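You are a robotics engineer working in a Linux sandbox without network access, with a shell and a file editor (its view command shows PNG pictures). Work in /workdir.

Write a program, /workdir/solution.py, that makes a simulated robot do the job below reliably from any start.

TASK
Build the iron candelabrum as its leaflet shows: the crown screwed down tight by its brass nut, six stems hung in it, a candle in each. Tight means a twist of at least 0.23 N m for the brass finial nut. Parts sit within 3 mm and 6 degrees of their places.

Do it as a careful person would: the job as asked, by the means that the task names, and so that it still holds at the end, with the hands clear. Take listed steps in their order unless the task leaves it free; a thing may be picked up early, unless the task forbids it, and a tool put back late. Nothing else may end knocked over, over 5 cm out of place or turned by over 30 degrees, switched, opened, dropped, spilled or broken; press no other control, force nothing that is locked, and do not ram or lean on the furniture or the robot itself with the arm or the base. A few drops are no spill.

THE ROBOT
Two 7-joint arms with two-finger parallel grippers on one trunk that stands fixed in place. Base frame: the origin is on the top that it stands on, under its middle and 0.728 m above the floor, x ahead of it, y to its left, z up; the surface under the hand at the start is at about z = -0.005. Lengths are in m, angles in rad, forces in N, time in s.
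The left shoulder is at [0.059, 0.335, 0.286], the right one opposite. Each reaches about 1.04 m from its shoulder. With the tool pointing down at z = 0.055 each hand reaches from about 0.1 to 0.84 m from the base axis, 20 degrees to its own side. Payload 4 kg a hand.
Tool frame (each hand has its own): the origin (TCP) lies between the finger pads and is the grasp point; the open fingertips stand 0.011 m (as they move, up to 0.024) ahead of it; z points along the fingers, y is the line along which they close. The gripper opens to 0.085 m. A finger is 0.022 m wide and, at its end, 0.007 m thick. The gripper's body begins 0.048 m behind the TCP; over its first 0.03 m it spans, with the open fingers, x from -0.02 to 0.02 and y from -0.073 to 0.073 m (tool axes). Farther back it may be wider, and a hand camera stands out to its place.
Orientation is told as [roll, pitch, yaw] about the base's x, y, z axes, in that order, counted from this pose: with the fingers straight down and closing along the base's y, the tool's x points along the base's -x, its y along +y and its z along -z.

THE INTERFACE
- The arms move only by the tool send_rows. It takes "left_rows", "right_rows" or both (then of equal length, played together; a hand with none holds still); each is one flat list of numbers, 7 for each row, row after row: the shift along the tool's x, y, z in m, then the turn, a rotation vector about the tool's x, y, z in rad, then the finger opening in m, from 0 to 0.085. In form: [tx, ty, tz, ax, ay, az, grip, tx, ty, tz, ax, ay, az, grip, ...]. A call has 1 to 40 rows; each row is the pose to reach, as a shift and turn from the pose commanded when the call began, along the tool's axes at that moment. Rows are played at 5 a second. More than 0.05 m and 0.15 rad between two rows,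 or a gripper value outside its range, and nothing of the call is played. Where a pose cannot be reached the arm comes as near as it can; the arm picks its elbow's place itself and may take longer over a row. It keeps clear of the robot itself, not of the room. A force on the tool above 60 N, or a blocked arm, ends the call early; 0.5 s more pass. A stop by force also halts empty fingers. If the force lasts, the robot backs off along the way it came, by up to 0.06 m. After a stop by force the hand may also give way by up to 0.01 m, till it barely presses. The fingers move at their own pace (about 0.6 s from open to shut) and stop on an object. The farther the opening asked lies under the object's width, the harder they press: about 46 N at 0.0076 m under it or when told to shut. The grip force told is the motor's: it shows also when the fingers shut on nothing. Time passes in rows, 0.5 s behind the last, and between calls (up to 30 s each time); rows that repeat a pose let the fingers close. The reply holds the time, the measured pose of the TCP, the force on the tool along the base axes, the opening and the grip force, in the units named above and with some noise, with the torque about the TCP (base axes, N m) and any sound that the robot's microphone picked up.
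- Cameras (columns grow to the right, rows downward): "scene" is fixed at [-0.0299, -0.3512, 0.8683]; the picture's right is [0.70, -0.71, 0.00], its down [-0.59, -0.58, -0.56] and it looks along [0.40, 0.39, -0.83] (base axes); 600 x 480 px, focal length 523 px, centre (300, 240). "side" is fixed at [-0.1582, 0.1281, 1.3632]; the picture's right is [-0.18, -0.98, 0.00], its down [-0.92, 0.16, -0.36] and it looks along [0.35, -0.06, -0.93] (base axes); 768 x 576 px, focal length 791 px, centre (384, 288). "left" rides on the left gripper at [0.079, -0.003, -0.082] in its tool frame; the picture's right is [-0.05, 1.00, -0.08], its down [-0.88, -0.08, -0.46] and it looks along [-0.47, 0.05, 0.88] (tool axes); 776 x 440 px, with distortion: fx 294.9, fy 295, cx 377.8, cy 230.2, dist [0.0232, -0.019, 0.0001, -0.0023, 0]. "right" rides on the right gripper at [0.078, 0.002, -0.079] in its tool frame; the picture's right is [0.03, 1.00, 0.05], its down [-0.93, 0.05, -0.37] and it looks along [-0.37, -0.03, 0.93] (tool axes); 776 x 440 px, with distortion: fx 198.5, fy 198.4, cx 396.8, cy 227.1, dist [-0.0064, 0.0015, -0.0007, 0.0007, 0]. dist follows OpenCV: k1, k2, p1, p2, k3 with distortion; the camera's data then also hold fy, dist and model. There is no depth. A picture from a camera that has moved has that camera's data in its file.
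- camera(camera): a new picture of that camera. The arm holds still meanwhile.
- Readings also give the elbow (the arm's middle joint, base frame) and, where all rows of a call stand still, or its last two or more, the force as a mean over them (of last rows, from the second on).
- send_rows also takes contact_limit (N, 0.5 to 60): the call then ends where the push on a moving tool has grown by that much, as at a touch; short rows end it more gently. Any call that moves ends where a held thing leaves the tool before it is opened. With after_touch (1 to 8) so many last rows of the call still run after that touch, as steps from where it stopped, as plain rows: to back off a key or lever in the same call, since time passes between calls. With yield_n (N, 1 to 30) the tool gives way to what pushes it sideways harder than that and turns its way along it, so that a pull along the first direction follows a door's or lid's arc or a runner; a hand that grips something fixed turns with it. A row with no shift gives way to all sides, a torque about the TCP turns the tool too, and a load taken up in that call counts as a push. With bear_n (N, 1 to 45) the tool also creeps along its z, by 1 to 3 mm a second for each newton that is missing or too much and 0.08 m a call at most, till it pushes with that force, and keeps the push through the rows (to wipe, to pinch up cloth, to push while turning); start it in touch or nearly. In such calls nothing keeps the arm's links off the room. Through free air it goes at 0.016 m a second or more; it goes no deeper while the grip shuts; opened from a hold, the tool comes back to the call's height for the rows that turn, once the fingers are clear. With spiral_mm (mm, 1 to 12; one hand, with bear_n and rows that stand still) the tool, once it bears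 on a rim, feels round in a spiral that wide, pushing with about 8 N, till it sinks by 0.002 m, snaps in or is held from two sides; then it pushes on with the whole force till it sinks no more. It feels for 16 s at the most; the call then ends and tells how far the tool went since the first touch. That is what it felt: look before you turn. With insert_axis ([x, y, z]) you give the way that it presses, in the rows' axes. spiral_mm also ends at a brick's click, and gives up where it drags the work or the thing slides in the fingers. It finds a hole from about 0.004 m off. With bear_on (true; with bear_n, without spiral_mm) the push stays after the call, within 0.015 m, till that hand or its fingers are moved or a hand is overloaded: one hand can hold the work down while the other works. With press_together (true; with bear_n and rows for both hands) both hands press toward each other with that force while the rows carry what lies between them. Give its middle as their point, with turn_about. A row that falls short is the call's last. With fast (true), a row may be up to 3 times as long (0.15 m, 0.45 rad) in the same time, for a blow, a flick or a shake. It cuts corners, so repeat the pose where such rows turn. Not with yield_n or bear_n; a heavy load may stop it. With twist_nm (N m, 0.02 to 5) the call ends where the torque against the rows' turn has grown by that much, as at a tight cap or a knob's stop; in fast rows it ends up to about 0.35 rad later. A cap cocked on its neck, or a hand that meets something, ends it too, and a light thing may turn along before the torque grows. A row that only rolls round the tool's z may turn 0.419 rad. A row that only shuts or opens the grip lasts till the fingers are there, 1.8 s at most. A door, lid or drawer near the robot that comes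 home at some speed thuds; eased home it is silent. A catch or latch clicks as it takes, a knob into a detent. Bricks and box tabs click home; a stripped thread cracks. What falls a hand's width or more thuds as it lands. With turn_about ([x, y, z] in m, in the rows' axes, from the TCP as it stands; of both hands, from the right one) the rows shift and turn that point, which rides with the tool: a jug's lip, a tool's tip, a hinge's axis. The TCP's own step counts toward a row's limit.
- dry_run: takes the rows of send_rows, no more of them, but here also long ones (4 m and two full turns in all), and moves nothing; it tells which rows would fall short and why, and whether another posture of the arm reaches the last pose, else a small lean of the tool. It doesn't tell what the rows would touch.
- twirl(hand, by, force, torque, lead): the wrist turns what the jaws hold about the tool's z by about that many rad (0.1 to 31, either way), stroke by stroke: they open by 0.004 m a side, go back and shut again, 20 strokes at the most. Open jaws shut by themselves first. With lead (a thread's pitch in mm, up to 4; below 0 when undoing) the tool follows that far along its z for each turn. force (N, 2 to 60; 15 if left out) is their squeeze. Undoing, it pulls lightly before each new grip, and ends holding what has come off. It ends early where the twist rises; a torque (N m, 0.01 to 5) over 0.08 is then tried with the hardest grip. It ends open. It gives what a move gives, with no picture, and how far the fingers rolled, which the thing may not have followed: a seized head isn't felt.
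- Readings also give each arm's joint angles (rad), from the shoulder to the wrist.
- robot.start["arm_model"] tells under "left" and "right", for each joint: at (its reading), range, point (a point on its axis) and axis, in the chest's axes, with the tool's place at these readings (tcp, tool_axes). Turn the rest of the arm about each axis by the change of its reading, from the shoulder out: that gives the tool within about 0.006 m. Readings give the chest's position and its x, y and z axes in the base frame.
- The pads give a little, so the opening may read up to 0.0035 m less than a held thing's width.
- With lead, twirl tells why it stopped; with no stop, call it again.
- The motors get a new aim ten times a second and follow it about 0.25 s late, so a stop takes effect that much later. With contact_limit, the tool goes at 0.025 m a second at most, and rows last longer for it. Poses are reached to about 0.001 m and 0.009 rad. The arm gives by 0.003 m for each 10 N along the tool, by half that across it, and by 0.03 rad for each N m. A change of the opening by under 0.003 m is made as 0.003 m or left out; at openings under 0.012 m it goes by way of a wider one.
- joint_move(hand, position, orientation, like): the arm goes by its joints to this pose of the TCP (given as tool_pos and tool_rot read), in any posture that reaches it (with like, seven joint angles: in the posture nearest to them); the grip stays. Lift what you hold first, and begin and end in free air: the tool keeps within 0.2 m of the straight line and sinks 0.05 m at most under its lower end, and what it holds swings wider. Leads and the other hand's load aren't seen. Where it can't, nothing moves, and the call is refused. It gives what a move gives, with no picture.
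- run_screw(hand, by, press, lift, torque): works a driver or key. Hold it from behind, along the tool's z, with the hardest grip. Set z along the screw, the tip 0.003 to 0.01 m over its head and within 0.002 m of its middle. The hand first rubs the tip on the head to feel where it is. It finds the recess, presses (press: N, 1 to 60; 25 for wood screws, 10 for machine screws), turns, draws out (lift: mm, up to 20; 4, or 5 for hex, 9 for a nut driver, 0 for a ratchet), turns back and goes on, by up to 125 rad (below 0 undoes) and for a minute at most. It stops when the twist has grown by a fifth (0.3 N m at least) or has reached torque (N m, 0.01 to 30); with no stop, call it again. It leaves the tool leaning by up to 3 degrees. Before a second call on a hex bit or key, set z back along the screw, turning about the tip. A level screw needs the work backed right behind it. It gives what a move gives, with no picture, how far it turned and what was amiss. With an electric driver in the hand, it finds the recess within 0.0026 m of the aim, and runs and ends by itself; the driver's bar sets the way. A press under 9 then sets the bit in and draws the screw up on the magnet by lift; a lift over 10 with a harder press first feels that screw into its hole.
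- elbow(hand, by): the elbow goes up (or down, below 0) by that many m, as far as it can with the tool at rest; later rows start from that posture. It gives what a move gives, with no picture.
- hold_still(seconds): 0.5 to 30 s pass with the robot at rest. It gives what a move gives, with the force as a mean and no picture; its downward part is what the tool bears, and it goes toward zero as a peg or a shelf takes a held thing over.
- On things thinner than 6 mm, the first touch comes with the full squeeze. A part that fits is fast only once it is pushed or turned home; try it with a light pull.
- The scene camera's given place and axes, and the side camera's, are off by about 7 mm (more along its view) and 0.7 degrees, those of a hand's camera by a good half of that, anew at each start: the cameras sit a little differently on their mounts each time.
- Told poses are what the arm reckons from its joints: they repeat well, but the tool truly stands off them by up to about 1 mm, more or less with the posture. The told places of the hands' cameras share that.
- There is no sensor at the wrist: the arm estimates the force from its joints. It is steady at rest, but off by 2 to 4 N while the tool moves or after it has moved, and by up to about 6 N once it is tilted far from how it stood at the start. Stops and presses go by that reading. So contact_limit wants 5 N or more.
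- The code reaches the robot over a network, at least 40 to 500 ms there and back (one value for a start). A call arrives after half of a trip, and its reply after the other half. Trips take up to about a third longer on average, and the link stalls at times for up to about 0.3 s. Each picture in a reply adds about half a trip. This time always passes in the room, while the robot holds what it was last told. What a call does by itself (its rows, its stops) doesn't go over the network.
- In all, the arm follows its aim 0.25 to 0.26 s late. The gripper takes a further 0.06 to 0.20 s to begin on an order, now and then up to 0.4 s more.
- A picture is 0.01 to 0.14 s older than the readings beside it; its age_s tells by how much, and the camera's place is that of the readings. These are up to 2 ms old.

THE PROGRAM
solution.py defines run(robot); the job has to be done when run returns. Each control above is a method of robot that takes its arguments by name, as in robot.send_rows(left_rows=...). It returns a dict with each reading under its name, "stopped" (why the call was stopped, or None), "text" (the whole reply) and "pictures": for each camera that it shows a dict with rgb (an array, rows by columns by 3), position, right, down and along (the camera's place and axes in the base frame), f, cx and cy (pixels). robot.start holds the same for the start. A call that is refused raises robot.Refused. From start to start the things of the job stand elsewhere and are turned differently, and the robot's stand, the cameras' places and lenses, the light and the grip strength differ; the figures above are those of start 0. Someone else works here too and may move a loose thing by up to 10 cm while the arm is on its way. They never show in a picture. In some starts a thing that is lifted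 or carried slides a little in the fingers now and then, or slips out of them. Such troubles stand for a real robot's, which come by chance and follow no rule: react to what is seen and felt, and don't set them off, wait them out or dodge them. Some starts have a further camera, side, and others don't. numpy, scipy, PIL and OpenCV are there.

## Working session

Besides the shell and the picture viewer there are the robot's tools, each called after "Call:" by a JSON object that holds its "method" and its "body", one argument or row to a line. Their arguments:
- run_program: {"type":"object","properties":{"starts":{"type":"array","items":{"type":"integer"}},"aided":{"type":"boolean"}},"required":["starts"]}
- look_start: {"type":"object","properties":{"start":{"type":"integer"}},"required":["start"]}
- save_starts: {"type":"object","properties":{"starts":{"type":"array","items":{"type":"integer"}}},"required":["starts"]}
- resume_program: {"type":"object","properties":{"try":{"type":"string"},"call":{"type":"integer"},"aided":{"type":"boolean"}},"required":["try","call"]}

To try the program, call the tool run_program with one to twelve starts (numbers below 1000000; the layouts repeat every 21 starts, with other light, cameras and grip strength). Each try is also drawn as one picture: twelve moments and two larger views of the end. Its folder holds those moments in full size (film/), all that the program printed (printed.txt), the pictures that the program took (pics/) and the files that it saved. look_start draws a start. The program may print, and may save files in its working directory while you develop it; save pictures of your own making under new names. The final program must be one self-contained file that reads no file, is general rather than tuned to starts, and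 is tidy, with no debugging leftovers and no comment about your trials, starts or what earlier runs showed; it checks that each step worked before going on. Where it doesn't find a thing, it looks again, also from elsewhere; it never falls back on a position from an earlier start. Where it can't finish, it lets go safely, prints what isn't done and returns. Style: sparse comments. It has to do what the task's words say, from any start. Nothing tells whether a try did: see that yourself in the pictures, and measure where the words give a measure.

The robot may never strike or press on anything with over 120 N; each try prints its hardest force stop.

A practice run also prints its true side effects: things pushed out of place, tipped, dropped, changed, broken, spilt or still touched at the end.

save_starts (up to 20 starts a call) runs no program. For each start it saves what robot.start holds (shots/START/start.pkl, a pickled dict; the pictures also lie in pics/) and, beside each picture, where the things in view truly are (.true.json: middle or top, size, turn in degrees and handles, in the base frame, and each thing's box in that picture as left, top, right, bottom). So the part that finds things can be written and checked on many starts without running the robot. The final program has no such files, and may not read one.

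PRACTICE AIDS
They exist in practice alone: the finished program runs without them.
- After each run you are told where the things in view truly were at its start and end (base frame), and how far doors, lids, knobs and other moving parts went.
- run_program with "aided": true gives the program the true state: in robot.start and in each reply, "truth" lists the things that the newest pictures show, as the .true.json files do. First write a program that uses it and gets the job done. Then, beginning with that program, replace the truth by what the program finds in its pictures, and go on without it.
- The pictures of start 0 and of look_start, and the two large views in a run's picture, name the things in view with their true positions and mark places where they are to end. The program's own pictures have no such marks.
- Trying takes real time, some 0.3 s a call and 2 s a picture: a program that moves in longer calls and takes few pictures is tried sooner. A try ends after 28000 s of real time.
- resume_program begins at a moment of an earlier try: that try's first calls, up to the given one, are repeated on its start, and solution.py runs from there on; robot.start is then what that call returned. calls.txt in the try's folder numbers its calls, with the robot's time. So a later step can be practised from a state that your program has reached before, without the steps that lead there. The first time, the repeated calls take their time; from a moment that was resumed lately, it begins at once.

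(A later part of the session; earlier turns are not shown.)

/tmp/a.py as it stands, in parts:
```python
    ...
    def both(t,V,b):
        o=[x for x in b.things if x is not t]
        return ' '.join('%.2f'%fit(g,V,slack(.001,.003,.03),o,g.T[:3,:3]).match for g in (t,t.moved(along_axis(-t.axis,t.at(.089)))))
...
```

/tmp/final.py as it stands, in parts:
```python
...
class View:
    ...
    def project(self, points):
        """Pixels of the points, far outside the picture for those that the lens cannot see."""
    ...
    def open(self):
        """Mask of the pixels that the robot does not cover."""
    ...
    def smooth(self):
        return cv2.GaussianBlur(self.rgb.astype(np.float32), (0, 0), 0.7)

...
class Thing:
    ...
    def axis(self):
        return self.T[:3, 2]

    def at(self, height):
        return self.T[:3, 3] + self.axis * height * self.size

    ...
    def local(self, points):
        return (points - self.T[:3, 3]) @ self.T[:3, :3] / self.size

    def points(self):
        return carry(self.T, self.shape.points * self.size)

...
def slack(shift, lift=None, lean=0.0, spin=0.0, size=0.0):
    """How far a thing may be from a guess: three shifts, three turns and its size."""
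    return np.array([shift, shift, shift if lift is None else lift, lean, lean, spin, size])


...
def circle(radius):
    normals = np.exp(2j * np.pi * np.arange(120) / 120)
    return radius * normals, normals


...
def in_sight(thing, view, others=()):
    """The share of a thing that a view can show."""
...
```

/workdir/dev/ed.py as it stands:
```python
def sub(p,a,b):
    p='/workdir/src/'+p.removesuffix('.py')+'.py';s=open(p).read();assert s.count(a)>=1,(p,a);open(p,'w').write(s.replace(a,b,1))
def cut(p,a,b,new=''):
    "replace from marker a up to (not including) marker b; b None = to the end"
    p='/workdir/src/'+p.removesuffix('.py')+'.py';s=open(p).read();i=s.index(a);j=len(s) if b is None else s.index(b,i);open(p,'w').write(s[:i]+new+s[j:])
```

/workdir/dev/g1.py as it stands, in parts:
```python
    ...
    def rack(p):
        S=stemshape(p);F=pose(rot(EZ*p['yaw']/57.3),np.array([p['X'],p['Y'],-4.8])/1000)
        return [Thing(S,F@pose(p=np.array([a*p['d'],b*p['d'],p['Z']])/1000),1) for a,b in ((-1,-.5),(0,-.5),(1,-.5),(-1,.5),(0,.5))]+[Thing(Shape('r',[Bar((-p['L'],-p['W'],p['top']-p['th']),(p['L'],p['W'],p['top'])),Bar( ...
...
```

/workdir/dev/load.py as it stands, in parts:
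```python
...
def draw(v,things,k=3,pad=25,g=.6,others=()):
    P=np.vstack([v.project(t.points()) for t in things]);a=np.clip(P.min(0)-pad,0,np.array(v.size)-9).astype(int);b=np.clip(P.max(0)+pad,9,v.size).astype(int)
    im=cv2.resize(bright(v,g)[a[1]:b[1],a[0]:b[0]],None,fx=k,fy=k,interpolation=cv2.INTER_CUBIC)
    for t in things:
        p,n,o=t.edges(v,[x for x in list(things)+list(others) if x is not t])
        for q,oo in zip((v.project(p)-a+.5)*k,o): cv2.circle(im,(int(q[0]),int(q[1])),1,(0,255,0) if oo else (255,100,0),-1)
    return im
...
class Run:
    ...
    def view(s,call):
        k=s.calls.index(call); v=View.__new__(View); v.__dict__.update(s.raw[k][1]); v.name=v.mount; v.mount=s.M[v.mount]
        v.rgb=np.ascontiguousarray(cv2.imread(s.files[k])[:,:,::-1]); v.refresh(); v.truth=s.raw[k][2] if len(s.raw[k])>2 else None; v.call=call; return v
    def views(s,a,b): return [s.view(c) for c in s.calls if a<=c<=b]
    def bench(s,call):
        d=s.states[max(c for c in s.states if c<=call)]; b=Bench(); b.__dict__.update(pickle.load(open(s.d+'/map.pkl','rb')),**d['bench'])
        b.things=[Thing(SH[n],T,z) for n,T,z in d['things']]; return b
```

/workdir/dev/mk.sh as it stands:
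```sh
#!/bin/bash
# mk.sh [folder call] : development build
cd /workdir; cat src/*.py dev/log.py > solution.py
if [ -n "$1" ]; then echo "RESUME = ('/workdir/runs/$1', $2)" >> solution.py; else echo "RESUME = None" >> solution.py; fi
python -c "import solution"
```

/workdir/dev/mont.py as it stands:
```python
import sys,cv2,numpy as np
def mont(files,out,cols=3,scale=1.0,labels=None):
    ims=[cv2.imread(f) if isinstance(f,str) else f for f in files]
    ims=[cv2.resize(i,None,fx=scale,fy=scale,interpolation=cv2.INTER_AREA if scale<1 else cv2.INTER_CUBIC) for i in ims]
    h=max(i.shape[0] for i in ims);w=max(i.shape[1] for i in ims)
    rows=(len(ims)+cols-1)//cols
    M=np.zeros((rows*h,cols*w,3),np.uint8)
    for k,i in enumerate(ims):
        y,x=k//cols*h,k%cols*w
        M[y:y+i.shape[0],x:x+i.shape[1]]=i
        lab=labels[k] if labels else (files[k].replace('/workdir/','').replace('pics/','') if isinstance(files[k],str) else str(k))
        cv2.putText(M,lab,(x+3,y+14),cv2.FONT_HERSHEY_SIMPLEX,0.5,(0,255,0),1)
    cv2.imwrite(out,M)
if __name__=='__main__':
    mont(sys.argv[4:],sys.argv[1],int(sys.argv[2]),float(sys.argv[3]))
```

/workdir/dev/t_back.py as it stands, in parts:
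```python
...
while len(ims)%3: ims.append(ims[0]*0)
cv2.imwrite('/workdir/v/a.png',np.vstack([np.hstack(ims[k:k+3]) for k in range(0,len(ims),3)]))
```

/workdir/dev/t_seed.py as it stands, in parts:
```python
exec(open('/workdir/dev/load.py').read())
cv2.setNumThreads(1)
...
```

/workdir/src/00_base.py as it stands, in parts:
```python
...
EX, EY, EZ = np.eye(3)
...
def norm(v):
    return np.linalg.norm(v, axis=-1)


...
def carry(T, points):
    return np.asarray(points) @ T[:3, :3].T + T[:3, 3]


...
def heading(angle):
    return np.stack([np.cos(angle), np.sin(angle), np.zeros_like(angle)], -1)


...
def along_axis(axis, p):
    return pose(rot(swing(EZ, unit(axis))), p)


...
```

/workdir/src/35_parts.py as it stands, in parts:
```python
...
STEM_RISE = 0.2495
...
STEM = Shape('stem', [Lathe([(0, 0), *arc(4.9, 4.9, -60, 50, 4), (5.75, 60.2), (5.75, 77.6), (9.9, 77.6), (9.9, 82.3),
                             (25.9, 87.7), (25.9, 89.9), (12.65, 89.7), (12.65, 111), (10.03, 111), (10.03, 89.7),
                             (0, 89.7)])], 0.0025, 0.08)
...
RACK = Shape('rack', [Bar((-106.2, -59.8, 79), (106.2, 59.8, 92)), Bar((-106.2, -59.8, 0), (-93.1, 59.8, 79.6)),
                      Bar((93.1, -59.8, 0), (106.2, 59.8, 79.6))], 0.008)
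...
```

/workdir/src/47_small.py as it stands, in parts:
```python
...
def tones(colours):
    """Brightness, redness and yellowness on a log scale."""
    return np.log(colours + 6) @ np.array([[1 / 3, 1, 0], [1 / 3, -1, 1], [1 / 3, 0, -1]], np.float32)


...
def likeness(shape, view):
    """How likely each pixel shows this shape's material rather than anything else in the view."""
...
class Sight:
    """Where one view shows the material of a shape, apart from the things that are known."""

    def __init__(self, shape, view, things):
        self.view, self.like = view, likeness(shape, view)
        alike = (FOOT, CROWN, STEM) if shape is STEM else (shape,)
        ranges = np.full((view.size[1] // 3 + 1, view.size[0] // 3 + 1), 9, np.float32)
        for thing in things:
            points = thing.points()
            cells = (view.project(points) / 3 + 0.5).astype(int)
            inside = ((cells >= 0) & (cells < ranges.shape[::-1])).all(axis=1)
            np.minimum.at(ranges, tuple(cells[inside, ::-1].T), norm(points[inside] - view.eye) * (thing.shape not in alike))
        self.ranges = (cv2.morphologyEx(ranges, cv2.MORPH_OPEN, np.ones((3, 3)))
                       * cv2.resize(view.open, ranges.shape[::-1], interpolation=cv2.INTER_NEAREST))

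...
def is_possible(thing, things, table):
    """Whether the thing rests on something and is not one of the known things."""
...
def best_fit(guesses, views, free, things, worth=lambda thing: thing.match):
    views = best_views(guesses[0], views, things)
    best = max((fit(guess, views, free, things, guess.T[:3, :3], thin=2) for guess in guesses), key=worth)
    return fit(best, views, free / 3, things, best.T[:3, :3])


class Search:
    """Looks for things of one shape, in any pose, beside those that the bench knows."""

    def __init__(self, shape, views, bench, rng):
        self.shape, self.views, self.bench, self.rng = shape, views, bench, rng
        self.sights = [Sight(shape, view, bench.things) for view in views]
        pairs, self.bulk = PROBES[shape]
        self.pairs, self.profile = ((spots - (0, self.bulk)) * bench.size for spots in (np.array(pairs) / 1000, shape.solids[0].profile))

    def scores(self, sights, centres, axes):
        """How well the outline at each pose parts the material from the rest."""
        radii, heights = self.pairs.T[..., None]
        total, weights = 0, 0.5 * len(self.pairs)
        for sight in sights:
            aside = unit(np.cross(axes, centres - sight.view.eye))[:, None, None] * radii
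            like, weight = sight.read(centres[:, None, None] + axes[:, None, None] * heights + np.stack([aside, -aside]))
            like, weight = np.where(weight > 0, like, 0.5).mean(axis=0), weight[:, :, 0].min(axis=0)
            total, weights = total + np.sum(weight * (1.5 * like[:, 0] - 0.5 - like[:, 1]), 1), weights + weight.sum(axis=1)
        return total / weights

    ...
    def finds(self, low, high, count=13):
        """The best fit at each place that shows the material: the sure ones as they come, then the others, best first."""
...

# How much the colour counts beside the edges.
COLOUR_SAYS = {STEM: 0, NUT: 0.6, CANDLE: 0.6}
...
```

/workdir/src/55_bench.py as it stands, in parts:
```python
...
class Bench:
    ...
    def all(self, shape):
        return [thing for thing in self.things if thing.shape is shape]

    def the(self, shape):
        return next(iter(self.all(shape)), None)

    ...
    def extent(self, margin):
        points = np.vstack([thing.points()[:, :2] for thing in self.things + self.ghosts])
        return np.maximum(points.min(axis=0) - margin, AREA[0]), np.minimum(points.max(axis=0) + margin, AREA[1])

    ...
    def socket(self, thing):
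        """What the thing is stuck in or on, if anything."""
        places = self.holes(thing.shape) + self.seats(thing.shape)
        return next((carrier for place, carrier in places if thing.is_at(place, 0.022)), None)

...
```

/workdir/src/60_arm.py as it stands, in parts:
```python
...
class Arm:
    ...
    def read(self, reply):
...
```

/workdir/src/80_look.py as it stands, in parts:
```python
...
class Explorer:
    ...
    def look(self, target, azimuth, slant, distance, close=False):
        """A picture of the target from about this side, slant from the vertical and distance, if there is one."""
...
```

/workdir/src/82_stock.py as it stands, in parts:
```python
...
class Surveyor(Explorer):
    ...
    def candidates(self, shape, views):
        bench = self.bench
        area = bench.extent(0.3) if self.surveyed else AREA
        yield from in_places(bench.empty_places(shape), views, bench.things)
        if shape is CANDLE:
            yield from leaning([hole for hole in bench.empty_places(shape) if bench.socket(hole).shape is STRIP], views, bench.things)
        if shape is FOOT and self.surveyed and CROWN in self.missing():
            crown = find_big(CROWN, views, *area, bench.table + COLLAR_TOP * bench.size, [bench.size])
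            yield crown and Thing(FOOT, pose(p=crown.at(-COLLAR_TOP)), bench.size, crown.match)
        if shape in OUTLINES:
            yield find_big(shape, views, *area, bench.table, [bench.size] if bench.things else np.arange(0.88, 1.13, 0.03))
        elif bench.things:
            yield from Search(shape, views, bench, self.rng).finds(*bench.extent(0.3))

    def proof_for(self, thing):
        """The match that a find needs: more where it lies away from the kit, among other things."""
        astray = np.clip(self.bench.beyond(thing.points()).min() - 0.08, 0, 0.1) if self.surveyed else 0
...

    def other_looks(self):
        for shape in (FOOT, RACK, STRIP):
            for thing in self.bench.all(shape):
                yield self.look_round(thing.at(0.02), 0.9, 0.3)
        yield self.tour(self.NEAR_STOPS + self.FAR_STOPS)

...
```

Call:
{"method": "run_program", "body": {
  "starts": [101,206,143,125],
  "aided": true
}}

```text
start 101: the program ran to its end; ended at 2257 s after 757 calls; force stops 0; side effects: none; picture: runs/034_start101/film.png
truly, at the start (base frame, m): candelabrum foot middle [0.384, 0.074, 0.065], turned -174.0 degrees; iron crown ring middle [0.411, 0.268, 0.01], turned -99.0 degrees; iron candle stem middle [0.399, -0.118, 0.063], turned -94.0 degrees; thin dinner candle middle [0.281, -0.072, 0.045], turned -94.0 degrees; iron candle stem middle [0.413, -0.217, 0.014], turned -48.0 degrees; thin dinner candle middle [0.278, -0.117, 0.045], turned -94.0 degrees; iron candle stem middle [0.391, -0.246, 0.063], turned -94.0 degrees; thin dinner candle middle [0.275, -0.162, 0.045], turned -94.0 degrees; iron candle stem middle [0.463, -0.122, 0.063], turned -94.0 degrees; thin dinner candle middle [0.272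, -0.206, 0.045], turned -94.0 degrees; iron candle stem middle [0.459, -0.187, 0.063], turned -94.0 degrees; thin dinner candle middle [0.269, -0.251, 0.045], turned -94.0 degrees; iron candle stem middle [0.455, -0.251, 0.063], turned -94.0 degrees; thin dinner candle middle [0.266, -0.295, 0.045], turned -94.0 degrees; brass finial nut middle [0.199, 0.271, 0.012], turned -104.0 degrees; candelabrum leaflet middle [0.611, 0.144, 0.12], turned -93.0 degrees
truly, at the end (base frame, m): candelabrum foot middle [0.384, 0.074, 0.065], turned -176.0 degrees; iron crown ring middle [0.383, 0.074, 0.122], turned -102.0 degrees; iron candle stem middle [0.362, -0.027, 0.103], turned -87.0 degrees; thin dinner candle middle [0.363, -0.027, 0.177], turned -85.0 degrees; iron candle stem middle [0.413, -0.217, 0.014], turned -48.0 degrees; thin dinner candle middle [0.46, 0.005, 0.177], turned -71.0 degrees; iron candle stem middle [0.306, 0.142, 0.103], turned -58.0 degrees; thin dinner candle middle [0.285, 0.042, 0.177], turned -87.0 degrees; iron candle stem middle [0.285, 0.042, 0.103], turned -87.0 degrees; thin dinner candle middle [0.481, 0.105, 0.177], turned -67.0 degrees; iron candle stem middle [0.46, 0.005, 0.103], turned -87.0 degrees; thin dinner candle middle [0.306, 0.142, 0.177], turned -58.0 degrees; iron candle stem middle [0.481, 0.106, 0.103], turned -12.0 degrees; thin dinner candle middle [0.266, -0.295, 0.045], turned -94.0 degrees; brass finial nut middle [0.384, 0.074, 0.141], turned 123.0 degrees; turned oak post middle [0.039, -0.624, 0.064], turned -94.0 degrees

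start 206: the program ran to its end; ended at 1629 s after 640 calls; force stops 0; side effects: none; picture: runs/034_start206/film.png
truly, at the start (base frame, m): candelabrum foot middle [0.384, 0.074, 0.065], turned -174.0 degrees; iron crown ring middle [0.411, 0.268, 0.01], turned -99.0 degrees; iron candle stem middle [0.399, -0.118, 0.063], turned -94.0 degrees; thin dinner candle middle [0.281, -0.072, 0.045], turned -94.0 degrees; iron candle stem middle [0.382, -0.216, 0.014], turned -35.0 degrees; thin dinner candle middle [0.278, -0.117, 0.045], turned -94.0 degrees; iron candle stem middle [0.391, -0.246, 0.063], turned -94.0 degrees; thin dinner candle middle [0.275, -0.162, 0.045], turned -94.0 degrees; iron candle stem middle [0.463, -0.122, 0.063], turned -94.0 degrees; thin dinner candle middle [0.272, -0.206, 0.045], turned -94.0 degrees; iron candle stem middle [0.459, -0.186, 0.063], turned -94.0 degrees; thin dinner candle middle [0.269, -0.251, 0.045], turned -94.0 degrees; iron candle stem middle [0.455, -0.251, 0.063], turned -94.0 degrees; thin dinner candle middle [0.266, -0.295, 0.045], turned -94.0 degrees; brass finial nut middle [0.199, 0.271, 0.012], turned -104.0 degrees; small red wine bottle middle [0.234, -0.511, 0.026], turned 86.0 degrees
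truly, at the end (base frame, m): candelabrum foot middle [0.336, 0.117, 0.065], turned 164.0 degrees; iron crown ring middle [0.336, 0.117, 0.122], turned -164.0 degrees; iron candle stem middle [0.238, 0.09, 0.103], turned -59.0 degrees; thin dinner candle middle [0.312, 0.018, 0.177], turned -75.0 degrees; iron candle stem middle [0.362, 0.217, 0.103], turned -1.0 degrees; thin dinner candle middle [0.411, 0.046, 0.177], turned -74.0 degrees; iron candle stem middle [0.312, 0.018, 0.103], turned -14.0 degrees; thin dinner candle middle [0.238, 0.09, 0.177], turned -119.0 degrees; iron candle stem middle [0.263, 0.19, 0.103], turned -59.0 degrees; thin dinner candle middle [0.435, 0.145, 0.177], turned -59.0 degrees; iron candle stem middle [0.435, 0.146, 0.103], turned -14.0 degrees; thin dinner candle middle [0.362, 0.217, 0.177], turned -75.0 degrees; iron candle stem middle [0.41, 0.046, 0.103], turned -59.0 degrees; thin dinner candle middle [0.263, 0.19, 0.177], turned -59.0 degrees; brass finial nut middle [0.336, 0.117, 0.141], turned -140.0 degrees; turned oak post middle [0.039, -0.624, 0.064], turned -94.0 degrees

start 143: the program ran to its end; ended at 1306 s after 514 calls; force stops 0; side effects: none; picture: runs/034_start143/film.png
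truly, at the start (base frame, m): candelabrum foot middle [0.468, 0.014, 0.071], turned 161.0 degrees; iron crown ring middle [0.407, 0.33, 0.011], turned -94.0 degrees; iron candle stem middle [0.431, -0.112, 0.068], turned -94.0 degrees; thin dinner candle middle [0.304, -0.061, 0.049], turned -94.0 degrees; iron candle stem middle [0.399, -0.195, 0.015], turned -126.0 degrees; thin dinner candle middle [0.301, -0.11, 0.049], turned -94.0 degrees; iron candle stem middle [0.422, -0.251, 0.068], turned -94.0 degrees; thin dinner candle middle [0.297, -0.158, 0.049], turned -94.0 degrees; iron candle stem middle [0.5, -0.116, 0.068], turned -94.0 degrees; thin dinner candle middle [0.288, -0.211, 0.05], turned -84.0 degrees; iron candle stem middle [0.496, -0.186, 0.068], turned -94.0 degrees; thin dinner candle middle [0.291, -0.255, 0.049], turned -94.0 degrees; iron candle stem middle [0.491, -0.255, 0.068], turned -94.0 degrees; thin dinner candle middle [0.288, -0.303, 0.049], turned -94.0 degrees; brass finial nut middle [0.216, 0.259, 0.013], turned -107.0 degrees; candelabrum leaflet middle [0.663, 0.129, 0.117], turned -93.0 degrees
truly, at the end (base frame, m): candelabrum foot middle [0.47, 0.038, 0.071], turned 158.0 degrees; iron crown ring middle [0.47, 0.038, 0.133], turned -123.0 degrees; iron candle stem middle [0.53, 0.131, 0.112], turned -93.0 degrees; thin dinner candle middle [0.359, 0.044, 0.192], turned -78.0 degrees; iron candle stem middle [0.521, -0.061, 0.112], turned 130.0 degrees; thin dinner candle middle [0.41, -0.056, 0.192], turned -78.0 degrees; iron candle stem middle [0.359, 0.044, 0.112], turned -78.0 degrees; thin dinner candle middle [0.531, 0.131, 0.192], turned -48.0 degrees; iron candle stem middle [0.581, 0.032, 0.112],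 turned -63.0 degrees; thin dinner candle middle [0.522, -0.062, 0.192], turned -41.0 degrees; iron candle stem middle [0.41, -0.055, 0.112], turned -78.0 degrees; thin dinner candle middle [0.582, 0.033, 0.192], turned -48.0 degrees; iron candle stem middle [0.42, 0.137, 0.112], turned -48.0 degrees; thin dinner candle middle [0.42, 0.137, 0.192], turned -48.0 degrees; brass finial nut middle [0.47, 0.038, 0.153], turned 146.0 degrees; turned oak post middle [0.095, -0.618, 0.03], turned -94.0 degrees

start 125: the program ran to its end; ended at 1492 s after 640 calls; force stops 0; side effects: none; picture: runs/034_start125/film.png
truly, at the start (base frame, m): candelabrum foot middle [0.252, 0.068, 0.077], turned 158.0 degrees; iron crown ring middle [0.268, 0.45, 0.013], turned -86.0 degrees; iron candle stem middle [0.326, -0.124, 0.074], turned -89.0 degrees; thin dinner candle middle [0.193, -0.082, 0.054], turned -89.0 degrees; iron candle stem middle [0.328, -0.198, 0.074], turned -89.0 degrees; thin dinner candle middle [0.194, -0.134, 0.054], turned -89.0 degrees; iron candle stem middle [0.329, -0.273, 0.074], turned -89.0 degrees; thin dinner candle middle [0.195, -0.186, 0.054], turned -89.0 degrees; iron candle stem middle [0.438, -0.123, 0.018], turned 173.0 degrees; thin dinner candle middle [0.196, -0.238, 0.054], turned -89.0 degrees; iron candle stem middle [0.402, -0.197, 0.074], turned -89.0 degrees; thin dinner candle middle [0.197, -0.289, 0.054], turned -89.0 degrees; iron candle stem middle [0.5, -0.298, 0.018], turned -27.0 degrees; thin dinner candle middle [0.198, -0.341, 0.054], turned -89.0 degrees; brass finial nut middle [0.081, 0.221, 0.015], turned -159.0 degrees; candelabrum leaflet middle [0.516, 0.22, 0.133], turned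 -87.0 degrees
truly, at the end (base frame, m): candelabrum foot middle [0.252, 0.068, 0.077], turned 158.0 degrees; iron crown ring middle [0.252, 0.068, 0.143], turned -90.0 degrees; iron candle stem middle [0.355, 0.009, 0.121], turned -75.0 degrees; thin dinner candle middle [0.149, 0.008, 0.206], turned -75.0 degrees; iron candle stem middle [0.355, 0.128, 0.121], turned -60.0 degrees; thin dinner candle middle [0.252, -0.052, 0.206], turned -75.0 degrees; iron candle stem middle [0.149, 0.008, 0.121], turned -30.0 degrees; thin dinner candle middle [0.355, 0.009, 0.206], turned -68.0 degrees; iron candle stem middle [0.149, 0.128, 0.121], turned 121.0 degrees; thin dinner candle middle [0.356, 0.128, 0.206], turned -15.0 degrees; iron candle stem middle [0.252, -0.051, 0.121], turned -60.0 degrees; thin dinner candle middle [0.252, 0.188, 0.206], turned -45.0 degrees; iron candle stem middle [0.252, 0.188, 0.121], turned -70.0 degrees; thin dinner candle middle [0.15, 0.127, 0.206], turned -135.0 degrees; brass finial nut middle [0.252, 0.068, 0.165], turned -86.0 degrees; carafe middle [0.02, 0.606, 0.131], turned -60.0 degrees
```

```bash
cd /workdir && grep -v '^    #\|   see\|   held' runs/034_start101/printed.txt | cut -c1-130 | grep -v "INSERT\|inserted\|^ *$\|candle \[\|SLOW\|t0\.[0-9] " | head -60; for r in 206 143 125; do echo == $r; grep -v '^ \|^STEP' runs/034_start$r/printed.txt | cut -c1-120;  grep 'GRASP stem.*t[4-9][0-9]\|LAY' runs/034_start$r/printed.txt | cut -c1-120; done
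```

```text
 FOUND 
 FOUND missing ['nut', 'stem', 'candle'] hints []
 FOUND 
     nut [203.4 290.7 11.1] t90.2 m0.59 
 FOUND missing ['stem'] hints ['[435.0 -274.3 39.3]']
 FOUND missing ['stem'] hints ['[396.9 -103.1 21.8]']
 FOUND missing ['stem'] hints ['[397.7 -102.2 21.7]']
 FOUND missing ['stem'] hints ['[436.4 -240.4 23.8]']
 ROUTE right legs 3 len 3.3 hazard 0.0/1.1/0.0 gap 30/30/30 cpu 1.2
 FOUND missing ['stem'] hints []
 FOUND missing ['stem'] hints []
STEP at call 229 t708 cpu253 [0, 0, 0, 0]
STEP at call 251 t781 cpu259 [1, 0, 0, 0]
 GRASP nut [203.4 290.7 11.1] t90.2 right cost 3.9 lean 45 w28/46 way [0.0 0.0 110.0]
STEP at call 278 t839 cpu261 [1, 1, 0, 0]
 STEADY True
STEP at call 329 t1155 cpu263 [1, 1, 0, 0]
STEP at call 352 t1201 cpu267 [1, 1, 1, 0]
STEP at call 371 t1236 cpu269 [1, 1, 2, 0]
STEP at call 390 t1272 cpu272 [1, 1, 3, 0]
STEP at call 411 t1313 cpu276 [1, 1, 4, 0]
STEP at call 433 t1355 cpu281 [1, 1, 5, 0]
STEP at call 462 t1425 cpu283 [1, 1, 5, 1]
STEP at call 484 t1463 cpu284 [1, 1, 5, 2]
STEP at call 505 t1498 cpu285 [1, 1, 5, 3]
STEP at call 527 t1536 cpu287 [1, 1, 5, 4]
STEP at call 549 t1574 cpu288 [1, 1, 5, 5]
 FOUND missing ['stem'] hints []
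 FOUND missing ['stem'] hints ['[446.2 -111.1 71.7]']
 FOUND missing ['stem'] hints []
 FOUND missing ['stem'] hints ['[408.2 -102.5 16.3]']
 FOUND missing ['stem'] hints []
 FOUND missing ['stem'] hints ['[316.9 -501.7 26.9]']
 FOUND missing ['stem'] hints []
 FOUND missing ['stem'] hints ['[394.2 -150.8 34.0]']
STEP at call 755 t2224 cpu496 [1, 1, 5, 5]
Not done: 1 x stem not in place; 1 x candle not in place
END t2257 cpu496 calls 757 pics 182
== 206
the nut could not be turned: the grip shut on nothing
the stem is not where it should be
the stem has moved in the fingers
the stem did not come to lie on the table
no free way for the right arm
the stem is not where it should be
The candelabrum is built.
END t1629 cpu244 calls 640 pics 164
 GRASP stem [361.9 -260.4 0.6] t75.8 left cost 16.4 lean 38 w4/14 way [-22.9 10.0 3.0]
 GRASP stem [354.5 -252.6 1.9] t76.7 left cost 9.5 lean 33 w4/20 way [-24.2 -6.2 3.0]
 GRASP stem [361.3 -254.4 1.5] t76.2 left cost 2.0 lean 20 w5/20 way [0.0 0.0 110.0]
 LAY stem [127.6 -220.7 0.5] t75.6 left cost 5.1 lean 20 w4/22 way [0.0 0.0 60.0]
 LAY stem [72.0 -197.7 3.5] t75.6 left cost 4.9 lean 20 w4/22 way [0.0 0.0 60.0]
 LAY stem [72.0 -86.5 3.5] t75.6 left cost 4.9 lean 17 w3/21 way [0.0 0.0 60.0]
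 GRASP stem [66.7 -85.3 1.5] t76.3 left cost 1.6 lean 33 w23/41 way [0.0 0.0 110.0]
== 143
the stem has moved in the fingers
the stem has moved in the fingers
The candelabrum is built.
END t1306 cpu110 calls 514 pics 126
 GRASP stem [441.6 -226.7 2.1] t76.3 left cost 8.1 lean 15 w25/37 way [-15.2 -19.8 3.0]
 GRASP stem [425.4 -248.0 2.1] t76.5 left cost 17.8 lean 21 w25/36 way [-7.3 -9.5 3.0]
== 125
the nut slipped out of the right hand
the nut slipped out of the left hand
the stem is not where it should be
the stem is not where it should be
the stem slipped out of the left hand
The candelabrum is built.
END t1492 cpu157 calls 640 pics 155
 LAY nut [276.3 328.5 14.6] t90.0 right cost 6.7 lean 1 w33/51 way [0.0 0.0 60.0]
 GRASP stem [499.4 -241.4 2.4] t75.4 right cost 1.7 lean 0 w27/45 way [0.0 0.0 110.0]
 LAY stem [220.7 287.1 2.0] t75.6 right cost 4.8 lean 14 w27/45 way [0.0 0.0 60.0]
 GRASP stem [221.1 285.2 4.1] t76.4 left cost 1.1 lean 21 w27/45 way [0.0 0.0 110.0]
 GRASP stem [452.7 -68.3 1.9] t75.6 left cost 4.8 lean 10 w10/23 way [55.6 -57.5 3.0]
 GRASP stem [513.2 -129.3 2.5] t75.6 left cost 1.4 lean 14 w5/18 way [0.0 0.0 110.0]
 LAY stem [220.7 423.3 2.0] t75.6 left cost 5.3 lean 36 w5/23 way [0.0 0.0 60.0]
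 GRASP stem [219.7 423.2 2.4] t76.0 left cost 1.2 lean 31 w27/45 way [0.0 0.0 110.0]
 GRASP stem [175.2 410.5 3.2] t75.3 left cost 1.8 lean 46 w5/23 way [0.0 0.0 110.0]
 LAY stem [195.7 498.3 2.0] t75.6 left cost 4.8 lean 25 w4/22 way [0.0 0.0 60.0]
 GRASP stem [194.7 498.9 2.0] t75.7 left cost 1.1 lean 33 w27/45 way [0.0 0.0 110.0]
```

```bash
cd /workdir && grep -B6 -A8 "could not be turned" runs/034_start206/printed.txt | grep -v joint | cut -c1-170 | head -12; grep -B5 "did not come to lie" runs/034_start206/printed.txt | cut -c1-170;  cat > dev/t_x.py <<'E'
exec(open('/workdir/dev/load.py').read())
r=Run('034_start101'); b=r.bench(755); V=r.views(0,755)
c=np.array([.413,-.217,.014]); G=[]
for a in (42,-138):
    ax=np.sqrt(1-.2495**2)*heading(np.radians(a))+.2495*EZ; G.append(Thing(STEM,along_axis(ax,c-ax*.0555*b.size),b.size))
t=best_fit(G,V,slack(.002,.001,.03),b.things); print(t.axis,t.match); pickle.dump(t.T,open('/tmp/t101.pkl','wb'))
print([(v.call,round(float(in_sight(t,v,b.things)),2),round(float(norm(v.eye-c)),2)) for v in V if in_sight(t,v,b.things)>.5])
ims=[]
for v in sorted(V,key=lambda v:-in_sight(t,v,b.things)/norm(v.eye-t.at(.05)))[:8]:
    im=draw(v,[t],k=3,pad=50,others=b.things); im=cv2.resize(im,(300,int(300*im.shape[0]/im.shape[1])))[:300]; cv2.putText(im,str(v.call),(25,20),0,.6,(0,0,255),2); ims.append(im)
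mont(ims,'/workdir/v/a.png',4)
E
python dev/t_x.py
```

```text
   see nut [303.4 108.1 128.3] t0.0 moved [-0.1 0.1 0.0] m0.57 n2   TRUE [-0.4 -0.1 -0.1] t0
    #186 send_ r t459 [302.9 108.1 156.0] F [-1.  1.  2.] w46.4 contact_limit=8
    #187 send_ r t460 [303.0 107.9 156.3] F [ 0. -2.  2.] w28.5
    #188 twirl r t519 [303.3 107.8 155.0] F [-1. -1.  0.] w42.5 !fingers rolled: 12.566 !strokes: 6
    #189 send_ r t520 [302.7 108.4 154.0] F [ 0. -1.  1.] w42.5
    #190 twirl r t577 [294.0 105.6 134.9] F [-1. -1.  1.] w4.3 !fingers rolled: 3.665 !strokes: 8 !stopped: the grip shut on nothing
the nut could not be turned: the grip shut on nothing
    #191 send_ r t578 [298.2 106.3 174.1] F [-0. -1. -3.] w3.9 !stopped in row 5 (right hand): the held thing left the tool
    #192 send_ l t580 [14.2 596.0 455.5] F [-0. -0.  1.] w84.6
    #193 send_ r t582 [298.2 106.3 173.9] F [-1. -1. -3.] w85.0
    #413 joint l t1195 [112.2 -142.7 125.1] F [-1.  0. -1.] w3.5
 LAY stem [72.0 -197.7 3.5] t75.6 left cost 4.9 lean 20 w4/22 way [0.0 0.0 60.0]
   held stem [72.1 -196.4 61.5] t75.2 slid [-1.0 -0.4 2.3] m 0.61 0.67 0.67  TRUE [-0.1 -1.8 4.4] t70
    #415 send_ l t1196 [112.9 -144.2 91.4] F [0. 0. 0.] w3.1
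    #416 send_ l t1200 [112.4 -144.1 58.0] F [-1. -0.  4.] w3.5 contact_limit=5
the stem did not come to lie on the table
[0.7414 0.6352 0.2163] 0.19782341810993095
[(83, 0.64, 0.37), (109, 0.62, 0.31), (119, 0.76, 0.39), (122, 0.62, 0.4), (272, 0.57, 0.36), (278, 0.67, 0.4), (314, 0.93, 0.4), (316, 1.0, 0.37), (325, 0.93, 0.4), (609, 0.69, 0.3), (636, 0.93, 0.42), (640, 0.62, 0.4)]
```

View /workdir/v/a.png

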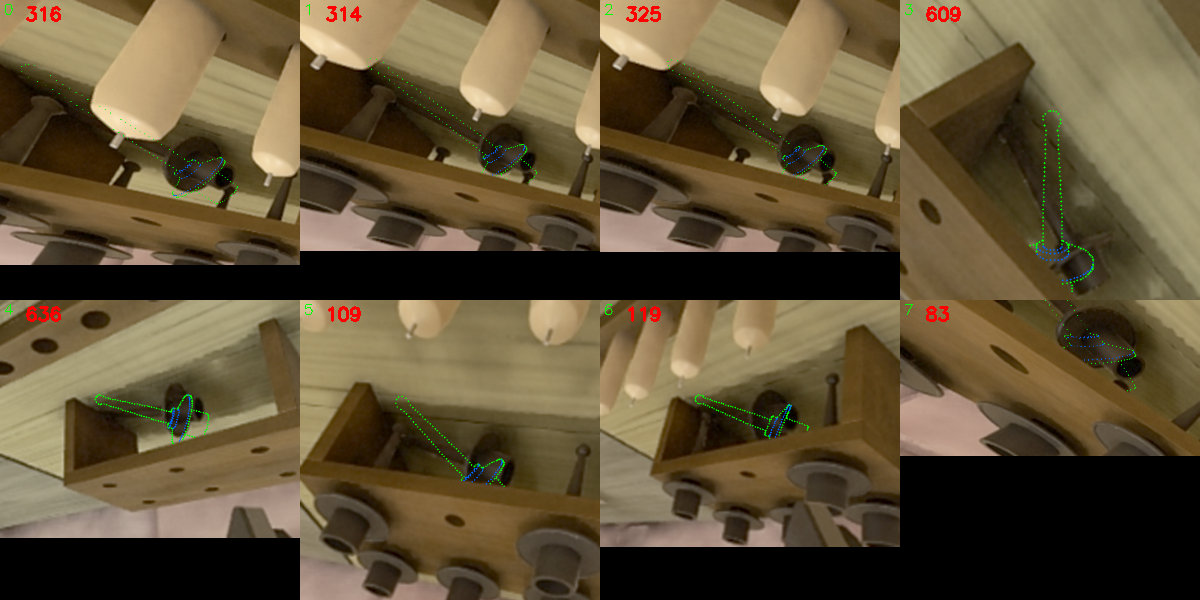

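```bash
cd /workdir && python - <<'E'
exec(open('dev/ed.py').read())
s=open('src/47_small.py').read()
if 'ShadeSearch' not in s:
    sub('47_small','''    def __init__(self, shape, view, things):
        self.view, self.like = view, likeness(shape, view)''','''    def __init__(self, shape, view, things, like):
        self.view, self.like = view, like''')
    sub('47_small','[Sight(shape, view, bench.things) for view in views]','[Sight(shape, view, bench.things, self.picture(view)) for view in views]')
    sub('47_small','''    def scores(self, sights, centres, axes):''','''    def picture(self, view):
        return likeness(self.shape, view)

    def contrast(self, inside, outside):
        return 1.5 * inside - 0.5 - outside

    def scores(self, sights, centres, axes):''')
    sub('47_small','''            like, weight = np.where(weight > 0, like, 0.5).mean(axis=0), weight[:, :, 0].min(axis=0)
            total, weights = total + np.sum(weight * (1.5 * like[:, 0] - 0.5 - like[:, 1]), 1), weights + weight.sum(axis=1)
''','''            contrast, weight = self.contrast(like, weight > 0).mean(axis=0), weight[:, :, 0].min(axis=0)
            total, weights = total + np.sum(weight * contrast, 1), weights + weight.sum(axis=1)
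''')
    sub('47_small','''    def contrast(self, inside, outside):
        return 1.5 * inside - 0.5 - outside
''','''    def contrast(self, like, seen):
        like = np.where(seen, like, 0.5)
        return 1.5 * like[:, :, 0] - 0.5 - like[:, :, 1]
''')
    sub('47_small','''# How much the colour counts''','''class ShadeSearch(Search):
    """Looks for stems that lie in the rack's shadow, which can have the colour of iron, by their darker outline."""

    def picture(self, view):
        return (85 * tones(view.smooth())[..., 0] - 190).clip(0, 255).astype(np.uint8)

    def contrast(self, like, seen):
        return np.tanh(20 * (like[:, :, 1] - like[:, :, 0])) * seen[:, :, 1]

    def under(self, rack):
        bench, rng = self.bench, self.rng

        def lying(places):
            axes = np.sqrt(1 - STEM_RISE ** 2) * heading(places[:, 2] / 0.045) + STEM_RISE * EZ
            return carry(rack.T, places * (1, 1, 0) + 0.018 * bench.size * EZ) + axes * (self.bulk - 0.06 * bench.size), axes

        places = rng.uniform((-0.09, -0.1, 0), (0.09, 0.1, 0.045 * 2 * np.pi), (40000, 3))
        sights = sorted(self.sights, key=lambda sight: -sight.read(lying(0.6 * places[:300])[0])[1].mean())[:6]
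        for spread, count in ((0.003, 100), (0.002, 40), (0.001, 20), (0, 12)):
            scores, best = np.concatenate([self.scores(sights, *lying(some)) for some in np.array_split(places, 60)]), []
            while len(best) < count:
                best.append(places[scores.argmax()])
                scores[norm(places - best[-1]) < 0.01] = -1
            places = rng.normal(np.repeat(best, 60, axis=0), spread)
        guesses = [Thing(STEM, along_axis(axis, centre - axis * self.bulk), bench.size) for centre, axis in zip(*lying(places[::60]))]
        fits = [best_fit([guess], self.views, slack(0.003, 0.0015, 0.05), bench.things) for guess in guesses]
        for thing in sorted(fits, key=lambda thing: -thing.match):
            if is_possible(thing, bench.things, bench.table):
                yield thing


# How much the colour counts''')
E
cat > dev/t_shade.py <<'E'
exec(open('/workdir/dev/load.py').read())
cv2.setNumThreads(1)
C=[('034_start101',0,90,229,(.413,-.217)),('034_start101',0,125,229,(.413,-.217)),('034_start101',549,650,755,(.413,-.217)),('031_start1004',0,62,115,(.411,-.219)),('031_start1004',0,115,115,(.411,-.219)),('031_start1007',0,61,61,(.471,-.119)),('034_start206',0,64,None,(.382,-.216)),('034_start125',0,62,None,(.438,-.123))]
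for name,a,z,call,p in C[int(sys.argv[1])::2]:
    r=Run(name); b=r.bench(call or min(r.states)); b.things=[t for t in b.things if not(t.shape is STEM and not b.socket(t))]
    t0=time.process_time(); R=list(ShadeSearch(STEM,r.views(a,z),b,np.random.default_rng(0)).under(b.the(RACK)))
    print(name,z,['%.2f%s'%(t.match,'*'*int(norm(t.at(.0555)[:2]-p)<.006)) for t in R],'cpu %.0f'%(time.process_time()-t0),flush=True)
E
(python dev/t_shade.py 0 & python dev/t_shade.py 1; wait) 2>&1 | tail -20
```

```text
034_start101 90 ['0.25', '0.22', '0.20', '0.19', '0.16', '0.16', '0.15', '0.15', '0.11', '0.09', '0.09'] cpu 8
034_start101 125 ['0.24', '0.19', '0.18', '0.17', '0.17', '0.17', '0.15', '0.15', '0.14', '0.14', '0.14', '0.11'] cpu 9
031_start1004 62 ['0.26', '0.26', '0.25', '0.25', '0.25', '0.23', '0.22', '0.18', '0.18', '0.17', '0.17', '0.13'] cpu 7
034_start101 650 ['0.45*', '0.45*', '0.24', '0.22', '0.20', '0.19', '0.17', '0.17', '0.12', '0.12', '0.11', '0.10'] cpu 8
031_start1007 61 ['0.22', '0.18', '0.16', '0.16', '0.14', '0.14', '0.13', '0.13', '0.13', '0.11', '0.10', '0.09'] cpu 7
031_start1004 115 ['0.21', '0.19', '0.19', '0.18', '0.18', '0.18', '0.16', '0.16', '0.14', '0.13', '0.13', '0.10'] cpu 9
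034_start125 62 ['0.17', '0.15', '0.13', '0.13', '0.12', '0.12', '0.12', '0.12', '0.11', '0.10', '0.10', '0.09'] cpu 7
034_start206 64 ['0.20', '0.19', '0.19', '0.19', '0.19', '0.18', '0.17', '0.16', '0.14', '0.10', '0.04'] cpu 6
```

```bash
cd /workdir && cat > dev/t_x.py <<'E'
exec(open('/workdir/dev/load.py').read())
ims=[]
for name,z,call,p in (('031_start1004',115,470,(.41,-.268,0)),('031_start1007',61,654,(.4776,-.0624,0))):
    r=Run(name); t=min(r.bench(call).all(STEM),key=lambda t:norm(t.at(0)-p)); b=r.bench(z); b.things=[t for t in b.things if not(t.shape is STEM and not b.socket(t))]
    S=ShadeSearch(STEM,r.views(0,z),b,np.random.default_rng(0)); s0=S.scores; L=[]
    def sc(sights,c,a):
        x=s0(sights,c,a); L.append((x.max(),c[x.argmax()],a[x.argmax()],sights)); return x
    S.scores=sc; list(S.under(b.the(RACK))); m,c,a,sights=max(L,key=lambda l:l[0])
    print(name,'best %.3f'%m,c,a,'true',s0(sights,t.at(.094)[None],t.axis[None]),t.at(.094),t.axis,[s.view.call for s in sights],[round(float(s0([s],t.at(.094)[None],t.axis[None])[0]),2) for s in sights])
    for s in sights:
        q=s.view.project(b.the(RACK).at(.02)).astype(int); im=cv2.cvtColor(s.like,cv2.COLOR_GRAY2BGR)
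        for P,col in ((t.at(.094)+np.outer(np.linspace(-.09,.015,8),t.axis),(0,255,0)),(c+np.outer(np.linspace(-.09,.015,8),a),(0,0,255))):
            for u in s.view.project(P): cv2.circle(im,tuple(u.astype(int)),1,col,-1)
        ims.append(cv2.getRectSubPix(im,(240,240),tuple(map(float,q))))
mont(ims,'/workdir/v/a.png',6)
E
python dev/t_x.py
```

```text
031_start1004 best 0.699 [ 0.3731 -0.2281  0.0239] [-0.6857  0.6838  0.2495] true [0.363] [ 0.409  -0.1839  0.0219] [-0.007   0.9711  0.2386] [93, 63, 86, 96, 74, 84] [0.47, 0.21, 0.24, 0.28, 0.01, 0.0]
031_start1007 best 0.629 [ 0.3199 -0.0946  0.0252] [-0.9666  0.0581  0.2495] true [0.1599] [ 0.4656 -0.1566  0.0259] [-0.1226 -0.9658  0.2286] [50, 11, 47, 15, 19, 23] [0.0, 0.0, 0.0, 0.0, 0.0, 0.16]
```

View /workdir/v/a.png

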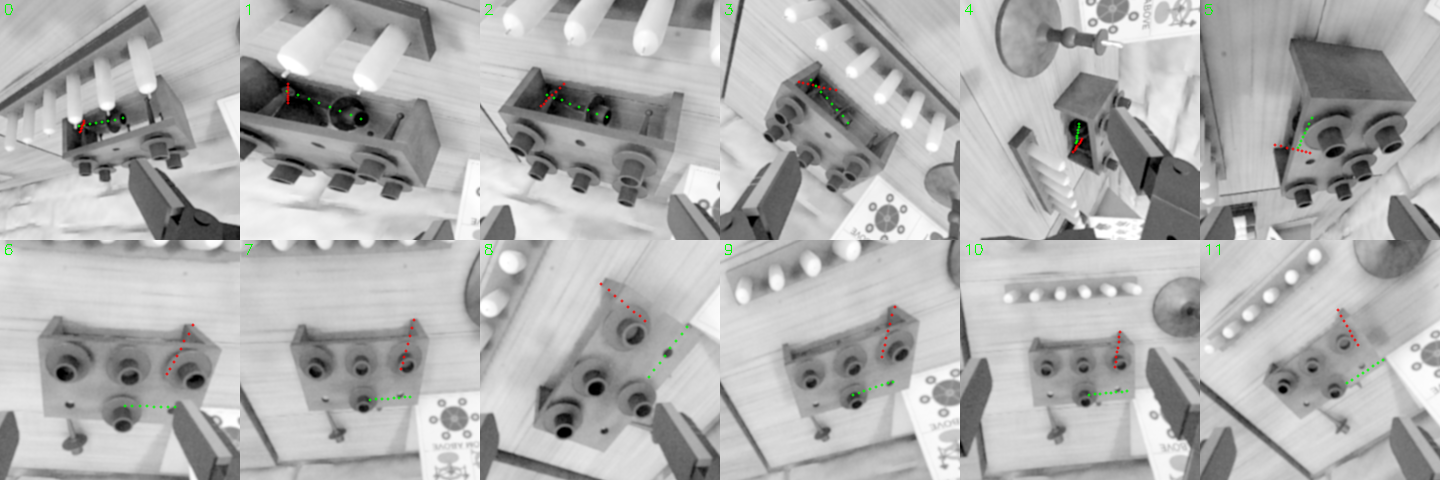

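```bash
cd /workdir && python - <<'E'
exec(open('dev/ed.py').read())
sub('47_small','''        return np.tanh(20 * (like[:, :, 1] - like[:, :, 0])) * seen[:, :, 1]
''','''        both = np.tanh(20 * (like[:, :, 1] - like[:, :, 0])) * seen[:, :, 1]
        return (both.min(axis=0) + both) / 2
''')
sub('47_small','''        sights = sorted(self.sights, key=lambda sight: -sight.read(lying(0.6''','''        centres, axes = lying(places)
        spines = centres[:, None] + axes[:, None] * np.linspace(-self.bulk, 0.01, 12)[:, None]
        places = places[spatial.cKDTree(rack.points()).query(spines, distance_upper_bound=0.004)[0].min(axis=1) > 0.003]
        sights = sorted(self.sights, key=lambda sight: -sight.read(lying(0.6''')
E
(python dev/t_shade.py 0 & python dev/t_shade.py 1; wait) 2>&1 | tail -20 | cut -c1-70; python dev/t_x.py
```

```text
034_start101 90 ['0.24', '0.23', '0.22', '0.20', '0.16', '0.16', '0.13
034_start101 125 ['0.23', '0.19', '0.18', '0.17', '0.17', '0.17', '0.1
034_start101 650 ['0.45*', '0.45*', '0.26', '0.24', '0.21', '0.20*', '
031_start1004 62 ['0.27', '0.26', '0.25', '0.24', '0.24', '0.24', '0.2
031_start1007 61 ['0.22', '0.16', '0.15', '0.15', '0.14', '0.14', '0.1
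031_start1004 115 ['0.21', '0.21', '0.21', '0.20', '0.19', '0.15', '0.
034_start125 62 ['0.31', '0.25', '0.20', '0.18', '0.16', '0.14', '0.13
034_start206 64 ['0.22', '0.19', '0.19', '0.18', '0.17', '0.16', '0.15
031_start1004 best 0.643 [ 0.3724 -0.2272  0.0239] [-0.6431  0.724   0.2495] true [0.2573] [ 0.409  -0.1839  0.0219] [-0.007   0.9711  0.2386] [93, 63, 86, 96, 74, 84] [0.45, 0.14, 0.15, 0.18, -0.06, 0.0]
031_start1007 best 0.630 [ 0.32   -0.0941  0.0252] [-0.9663  0.0634  0.2495] true [0.1598] [ 0.4656 -0.1566  0.0259] [-0.1226 -0.9658  0.2286] [50, 11, 47, 15, 19, 23] [0.0, 0.0, 0.0, 0.0, 0.0, 0.16]
```

```bash
cd /workdir && python - <<'E'
exec(open('dev/ed.py').read())
cut('47_small','''        spines = centres[:, None]''','''        sights = sorted(self.sights, key=lambda sight: -sight.read(lying(0.6''','''        spines = abs(rack.local(centres[:, None] + axes[:, None] * np.linspace(-self.bulk, 0.01, 12)[:, None]))
        places = places[((spines[..., 0] < 0.096) | (spines[..., 1] > 0.06)).all(axis=1)]
''')
sub('47_small','total, weights = 0, 0.5 * len(self.pairs)','total, weights = 0, self.DOUBT * len(self.pairs)')
sub('47_small','''beside those that the bench knows."""
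''','''beside those that the bench knows."""
    DOUBT = 0.5
''')
sub('47_small','''by their darker outline."""
''','''by their darker outline."""
    DOUBT = 6
''')
sub('47_small','(0.001, 20), (0, 12))','(0.001, 30), (0, 24))')
sub('82_stock','''            yield from Search(shape, views, bench, self.rng).finds(*bench.extent(0.3))
''','''            yield from Search(shape, views, bench, self.rng).finds(*bench.extent(0.3))
        for rack in bench.all(RACK) if shape is STEM else ():
            yield from ShadeSearch(shape, views, bench, self.rng).under(rack)
''')
sub('82_stock','''    def other_looks(self):
''','''    def look_under(self, rack):
        across = np.arctan2(rack.T[1, 1], rack.T[0, 1])
        return [view for side, (turn, slant) in itertools.product((0, np.pi), ((-0.5, 1.1), (0, 0.9), (0.5, 1.1)))
                for view in self.look(rack.at(0.025), across + side + turn, slant, 0.22)]

    def other_looks(self):
        for rack in self.bench.all(RACK):
            yield self.look_under(rack)
''')
E
(python dev/t_shade.py 0 & python dev/t_shade.py 1; wait) 2>&1 | tail -20 | cut -c1-70; dev/mk.sh 034_start101 549
```

```text
034_start101 90 ['0.22', '0.21', '0.21', '0.19', '0.17', '0.16', '0.16
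034_start101 125 ['0.24', '0.24', '0.22', '0.22', '0.19', '0.19', '0.1
034_start101 650 ['0.46*', '0.45*', '0.32', '0.24', '0.22', '0.20', '0
031_start1004 62 ['0.28', '0.26', '0.26', '0.25', '0.24', '0.24', '0.2
031_start1007 61 ['0.29', '0.29', '0.22', '0.20', '0.17', '0.16', '0.1
031_start1004 115 ['0.45*', '0.26', '0.25', '0.24', '0.23', '0.22', '0
034_start125 62 ['0.15', '0.15', '0.15', '0.14', '0.14', '0.13', '0.13
034_start206 64 ['0.22', '0.21', '0.21', '0.20', '0.20', '0.19', '0.19
```

Call:
{"method": "resume_program", "body": {
  "try": "034_start101",
  "call": 549,
  "aided": true
}}

```text
start 101: the program ran to its end; ended at 2331 s after 248 calls; force stops 0; side effects: none; picture: runs/035_start101/film.png
truly, at the start (base frame, m): candelabrum foot middle [0.384, 0.074, 0.065], turned -174.0 degrees; iron crown ring middle [0.411, 0.268, 0.01], turned -99.0 degrees; iron candle stem middle [0.399, -0.118, 0.063], turned -94.0 degrees; thin dinner candle middle [0.281, -0.072, 0.045], turned -94.0 degrees; iron candle stem middle [0.413, -0.217, 0.014], turned -48.0 degrees; thin dinner candle middle [0.278, -0.117, 0.045], turned -94.0 degrees; iron candle stem middle [0.391, -0.246, 0.063], turned -94.0 degrees; thin dinner candle middle [0.275, -0.162, 0.045], turned -94.0 degrees; iron candle stem middle [0.463, -0.122, 0.063], turned -94.0 degrees; thin dinner candle middle [0.272, -0.206, 0.045], turned -94.0 degrees; iron candle stem middle [0.459, -0.187, 0.063], turned -94.0 degrees; thin dinner candle middle [0.269, -0.251, 0.045], turned -94.0 degrees; iron candle stem middle [0.455, -0.251, 0.063], turned -94.0 degrees; thin dinner candle middle [0.266, -0.295, 0.045], turned -94.0 degrees; brass finial nut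 middle [0.199, 0.271, 0.012], turned -104.0 degrees; candelabrum leaflet middle [0.611, 0.144, 0.12], turned -93.0 degrees
truly, at the end (base frame, m): candelabrum foot middle [0.384, 0.074, 0.065], turned -176.0 degrees; iron crown ring middle [0.383, 0.074, 0.122], turned -102.0 degrees; iron candle stem middle [0.362, -0.027, 0.103], turned -87.0 degrees; thin dinner candle middle [0.363, -0.027, 0.177], turned -85.0 degrees; iron candle stem middle [0.405, 0.175, 0.103], turned 124.0 degrees; thin dinner candle middle [0.46, 0.005, 0.177], turned -72.0 degrees; iron candle stem middle [0.306, 0.142, 0.103], turned -58.0 degrees; thin dinner candle middle [0.285, 0.042, 0.177], turned -87.0 degrees; iron candle stem middle [0.285, 0.042, 0.103], turned -87.0 degrees; thin dinner candle middle [0.481, 0.105, 0.177], turned -67.0 degrees; iron candle stem middle [0.46, 0.005, 0.103], turned -87.0 degrees; thin dinner candle middle [0.306, 0.142, 0.177], turned -58.0 degrees; iron candle stem middle [0.481, 0.106, 0.103], turned -12.0 degrees; thin dinner candle middle [0.405, 0.174, 0.177], turned -42.0 degrees; brass finial nut middle [0.384, 0.074, 0.141], turned 123.0 degrees; candelabrum leaflet middle [0.611, 0.144, 0.12], turned -93.0 degrees
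```

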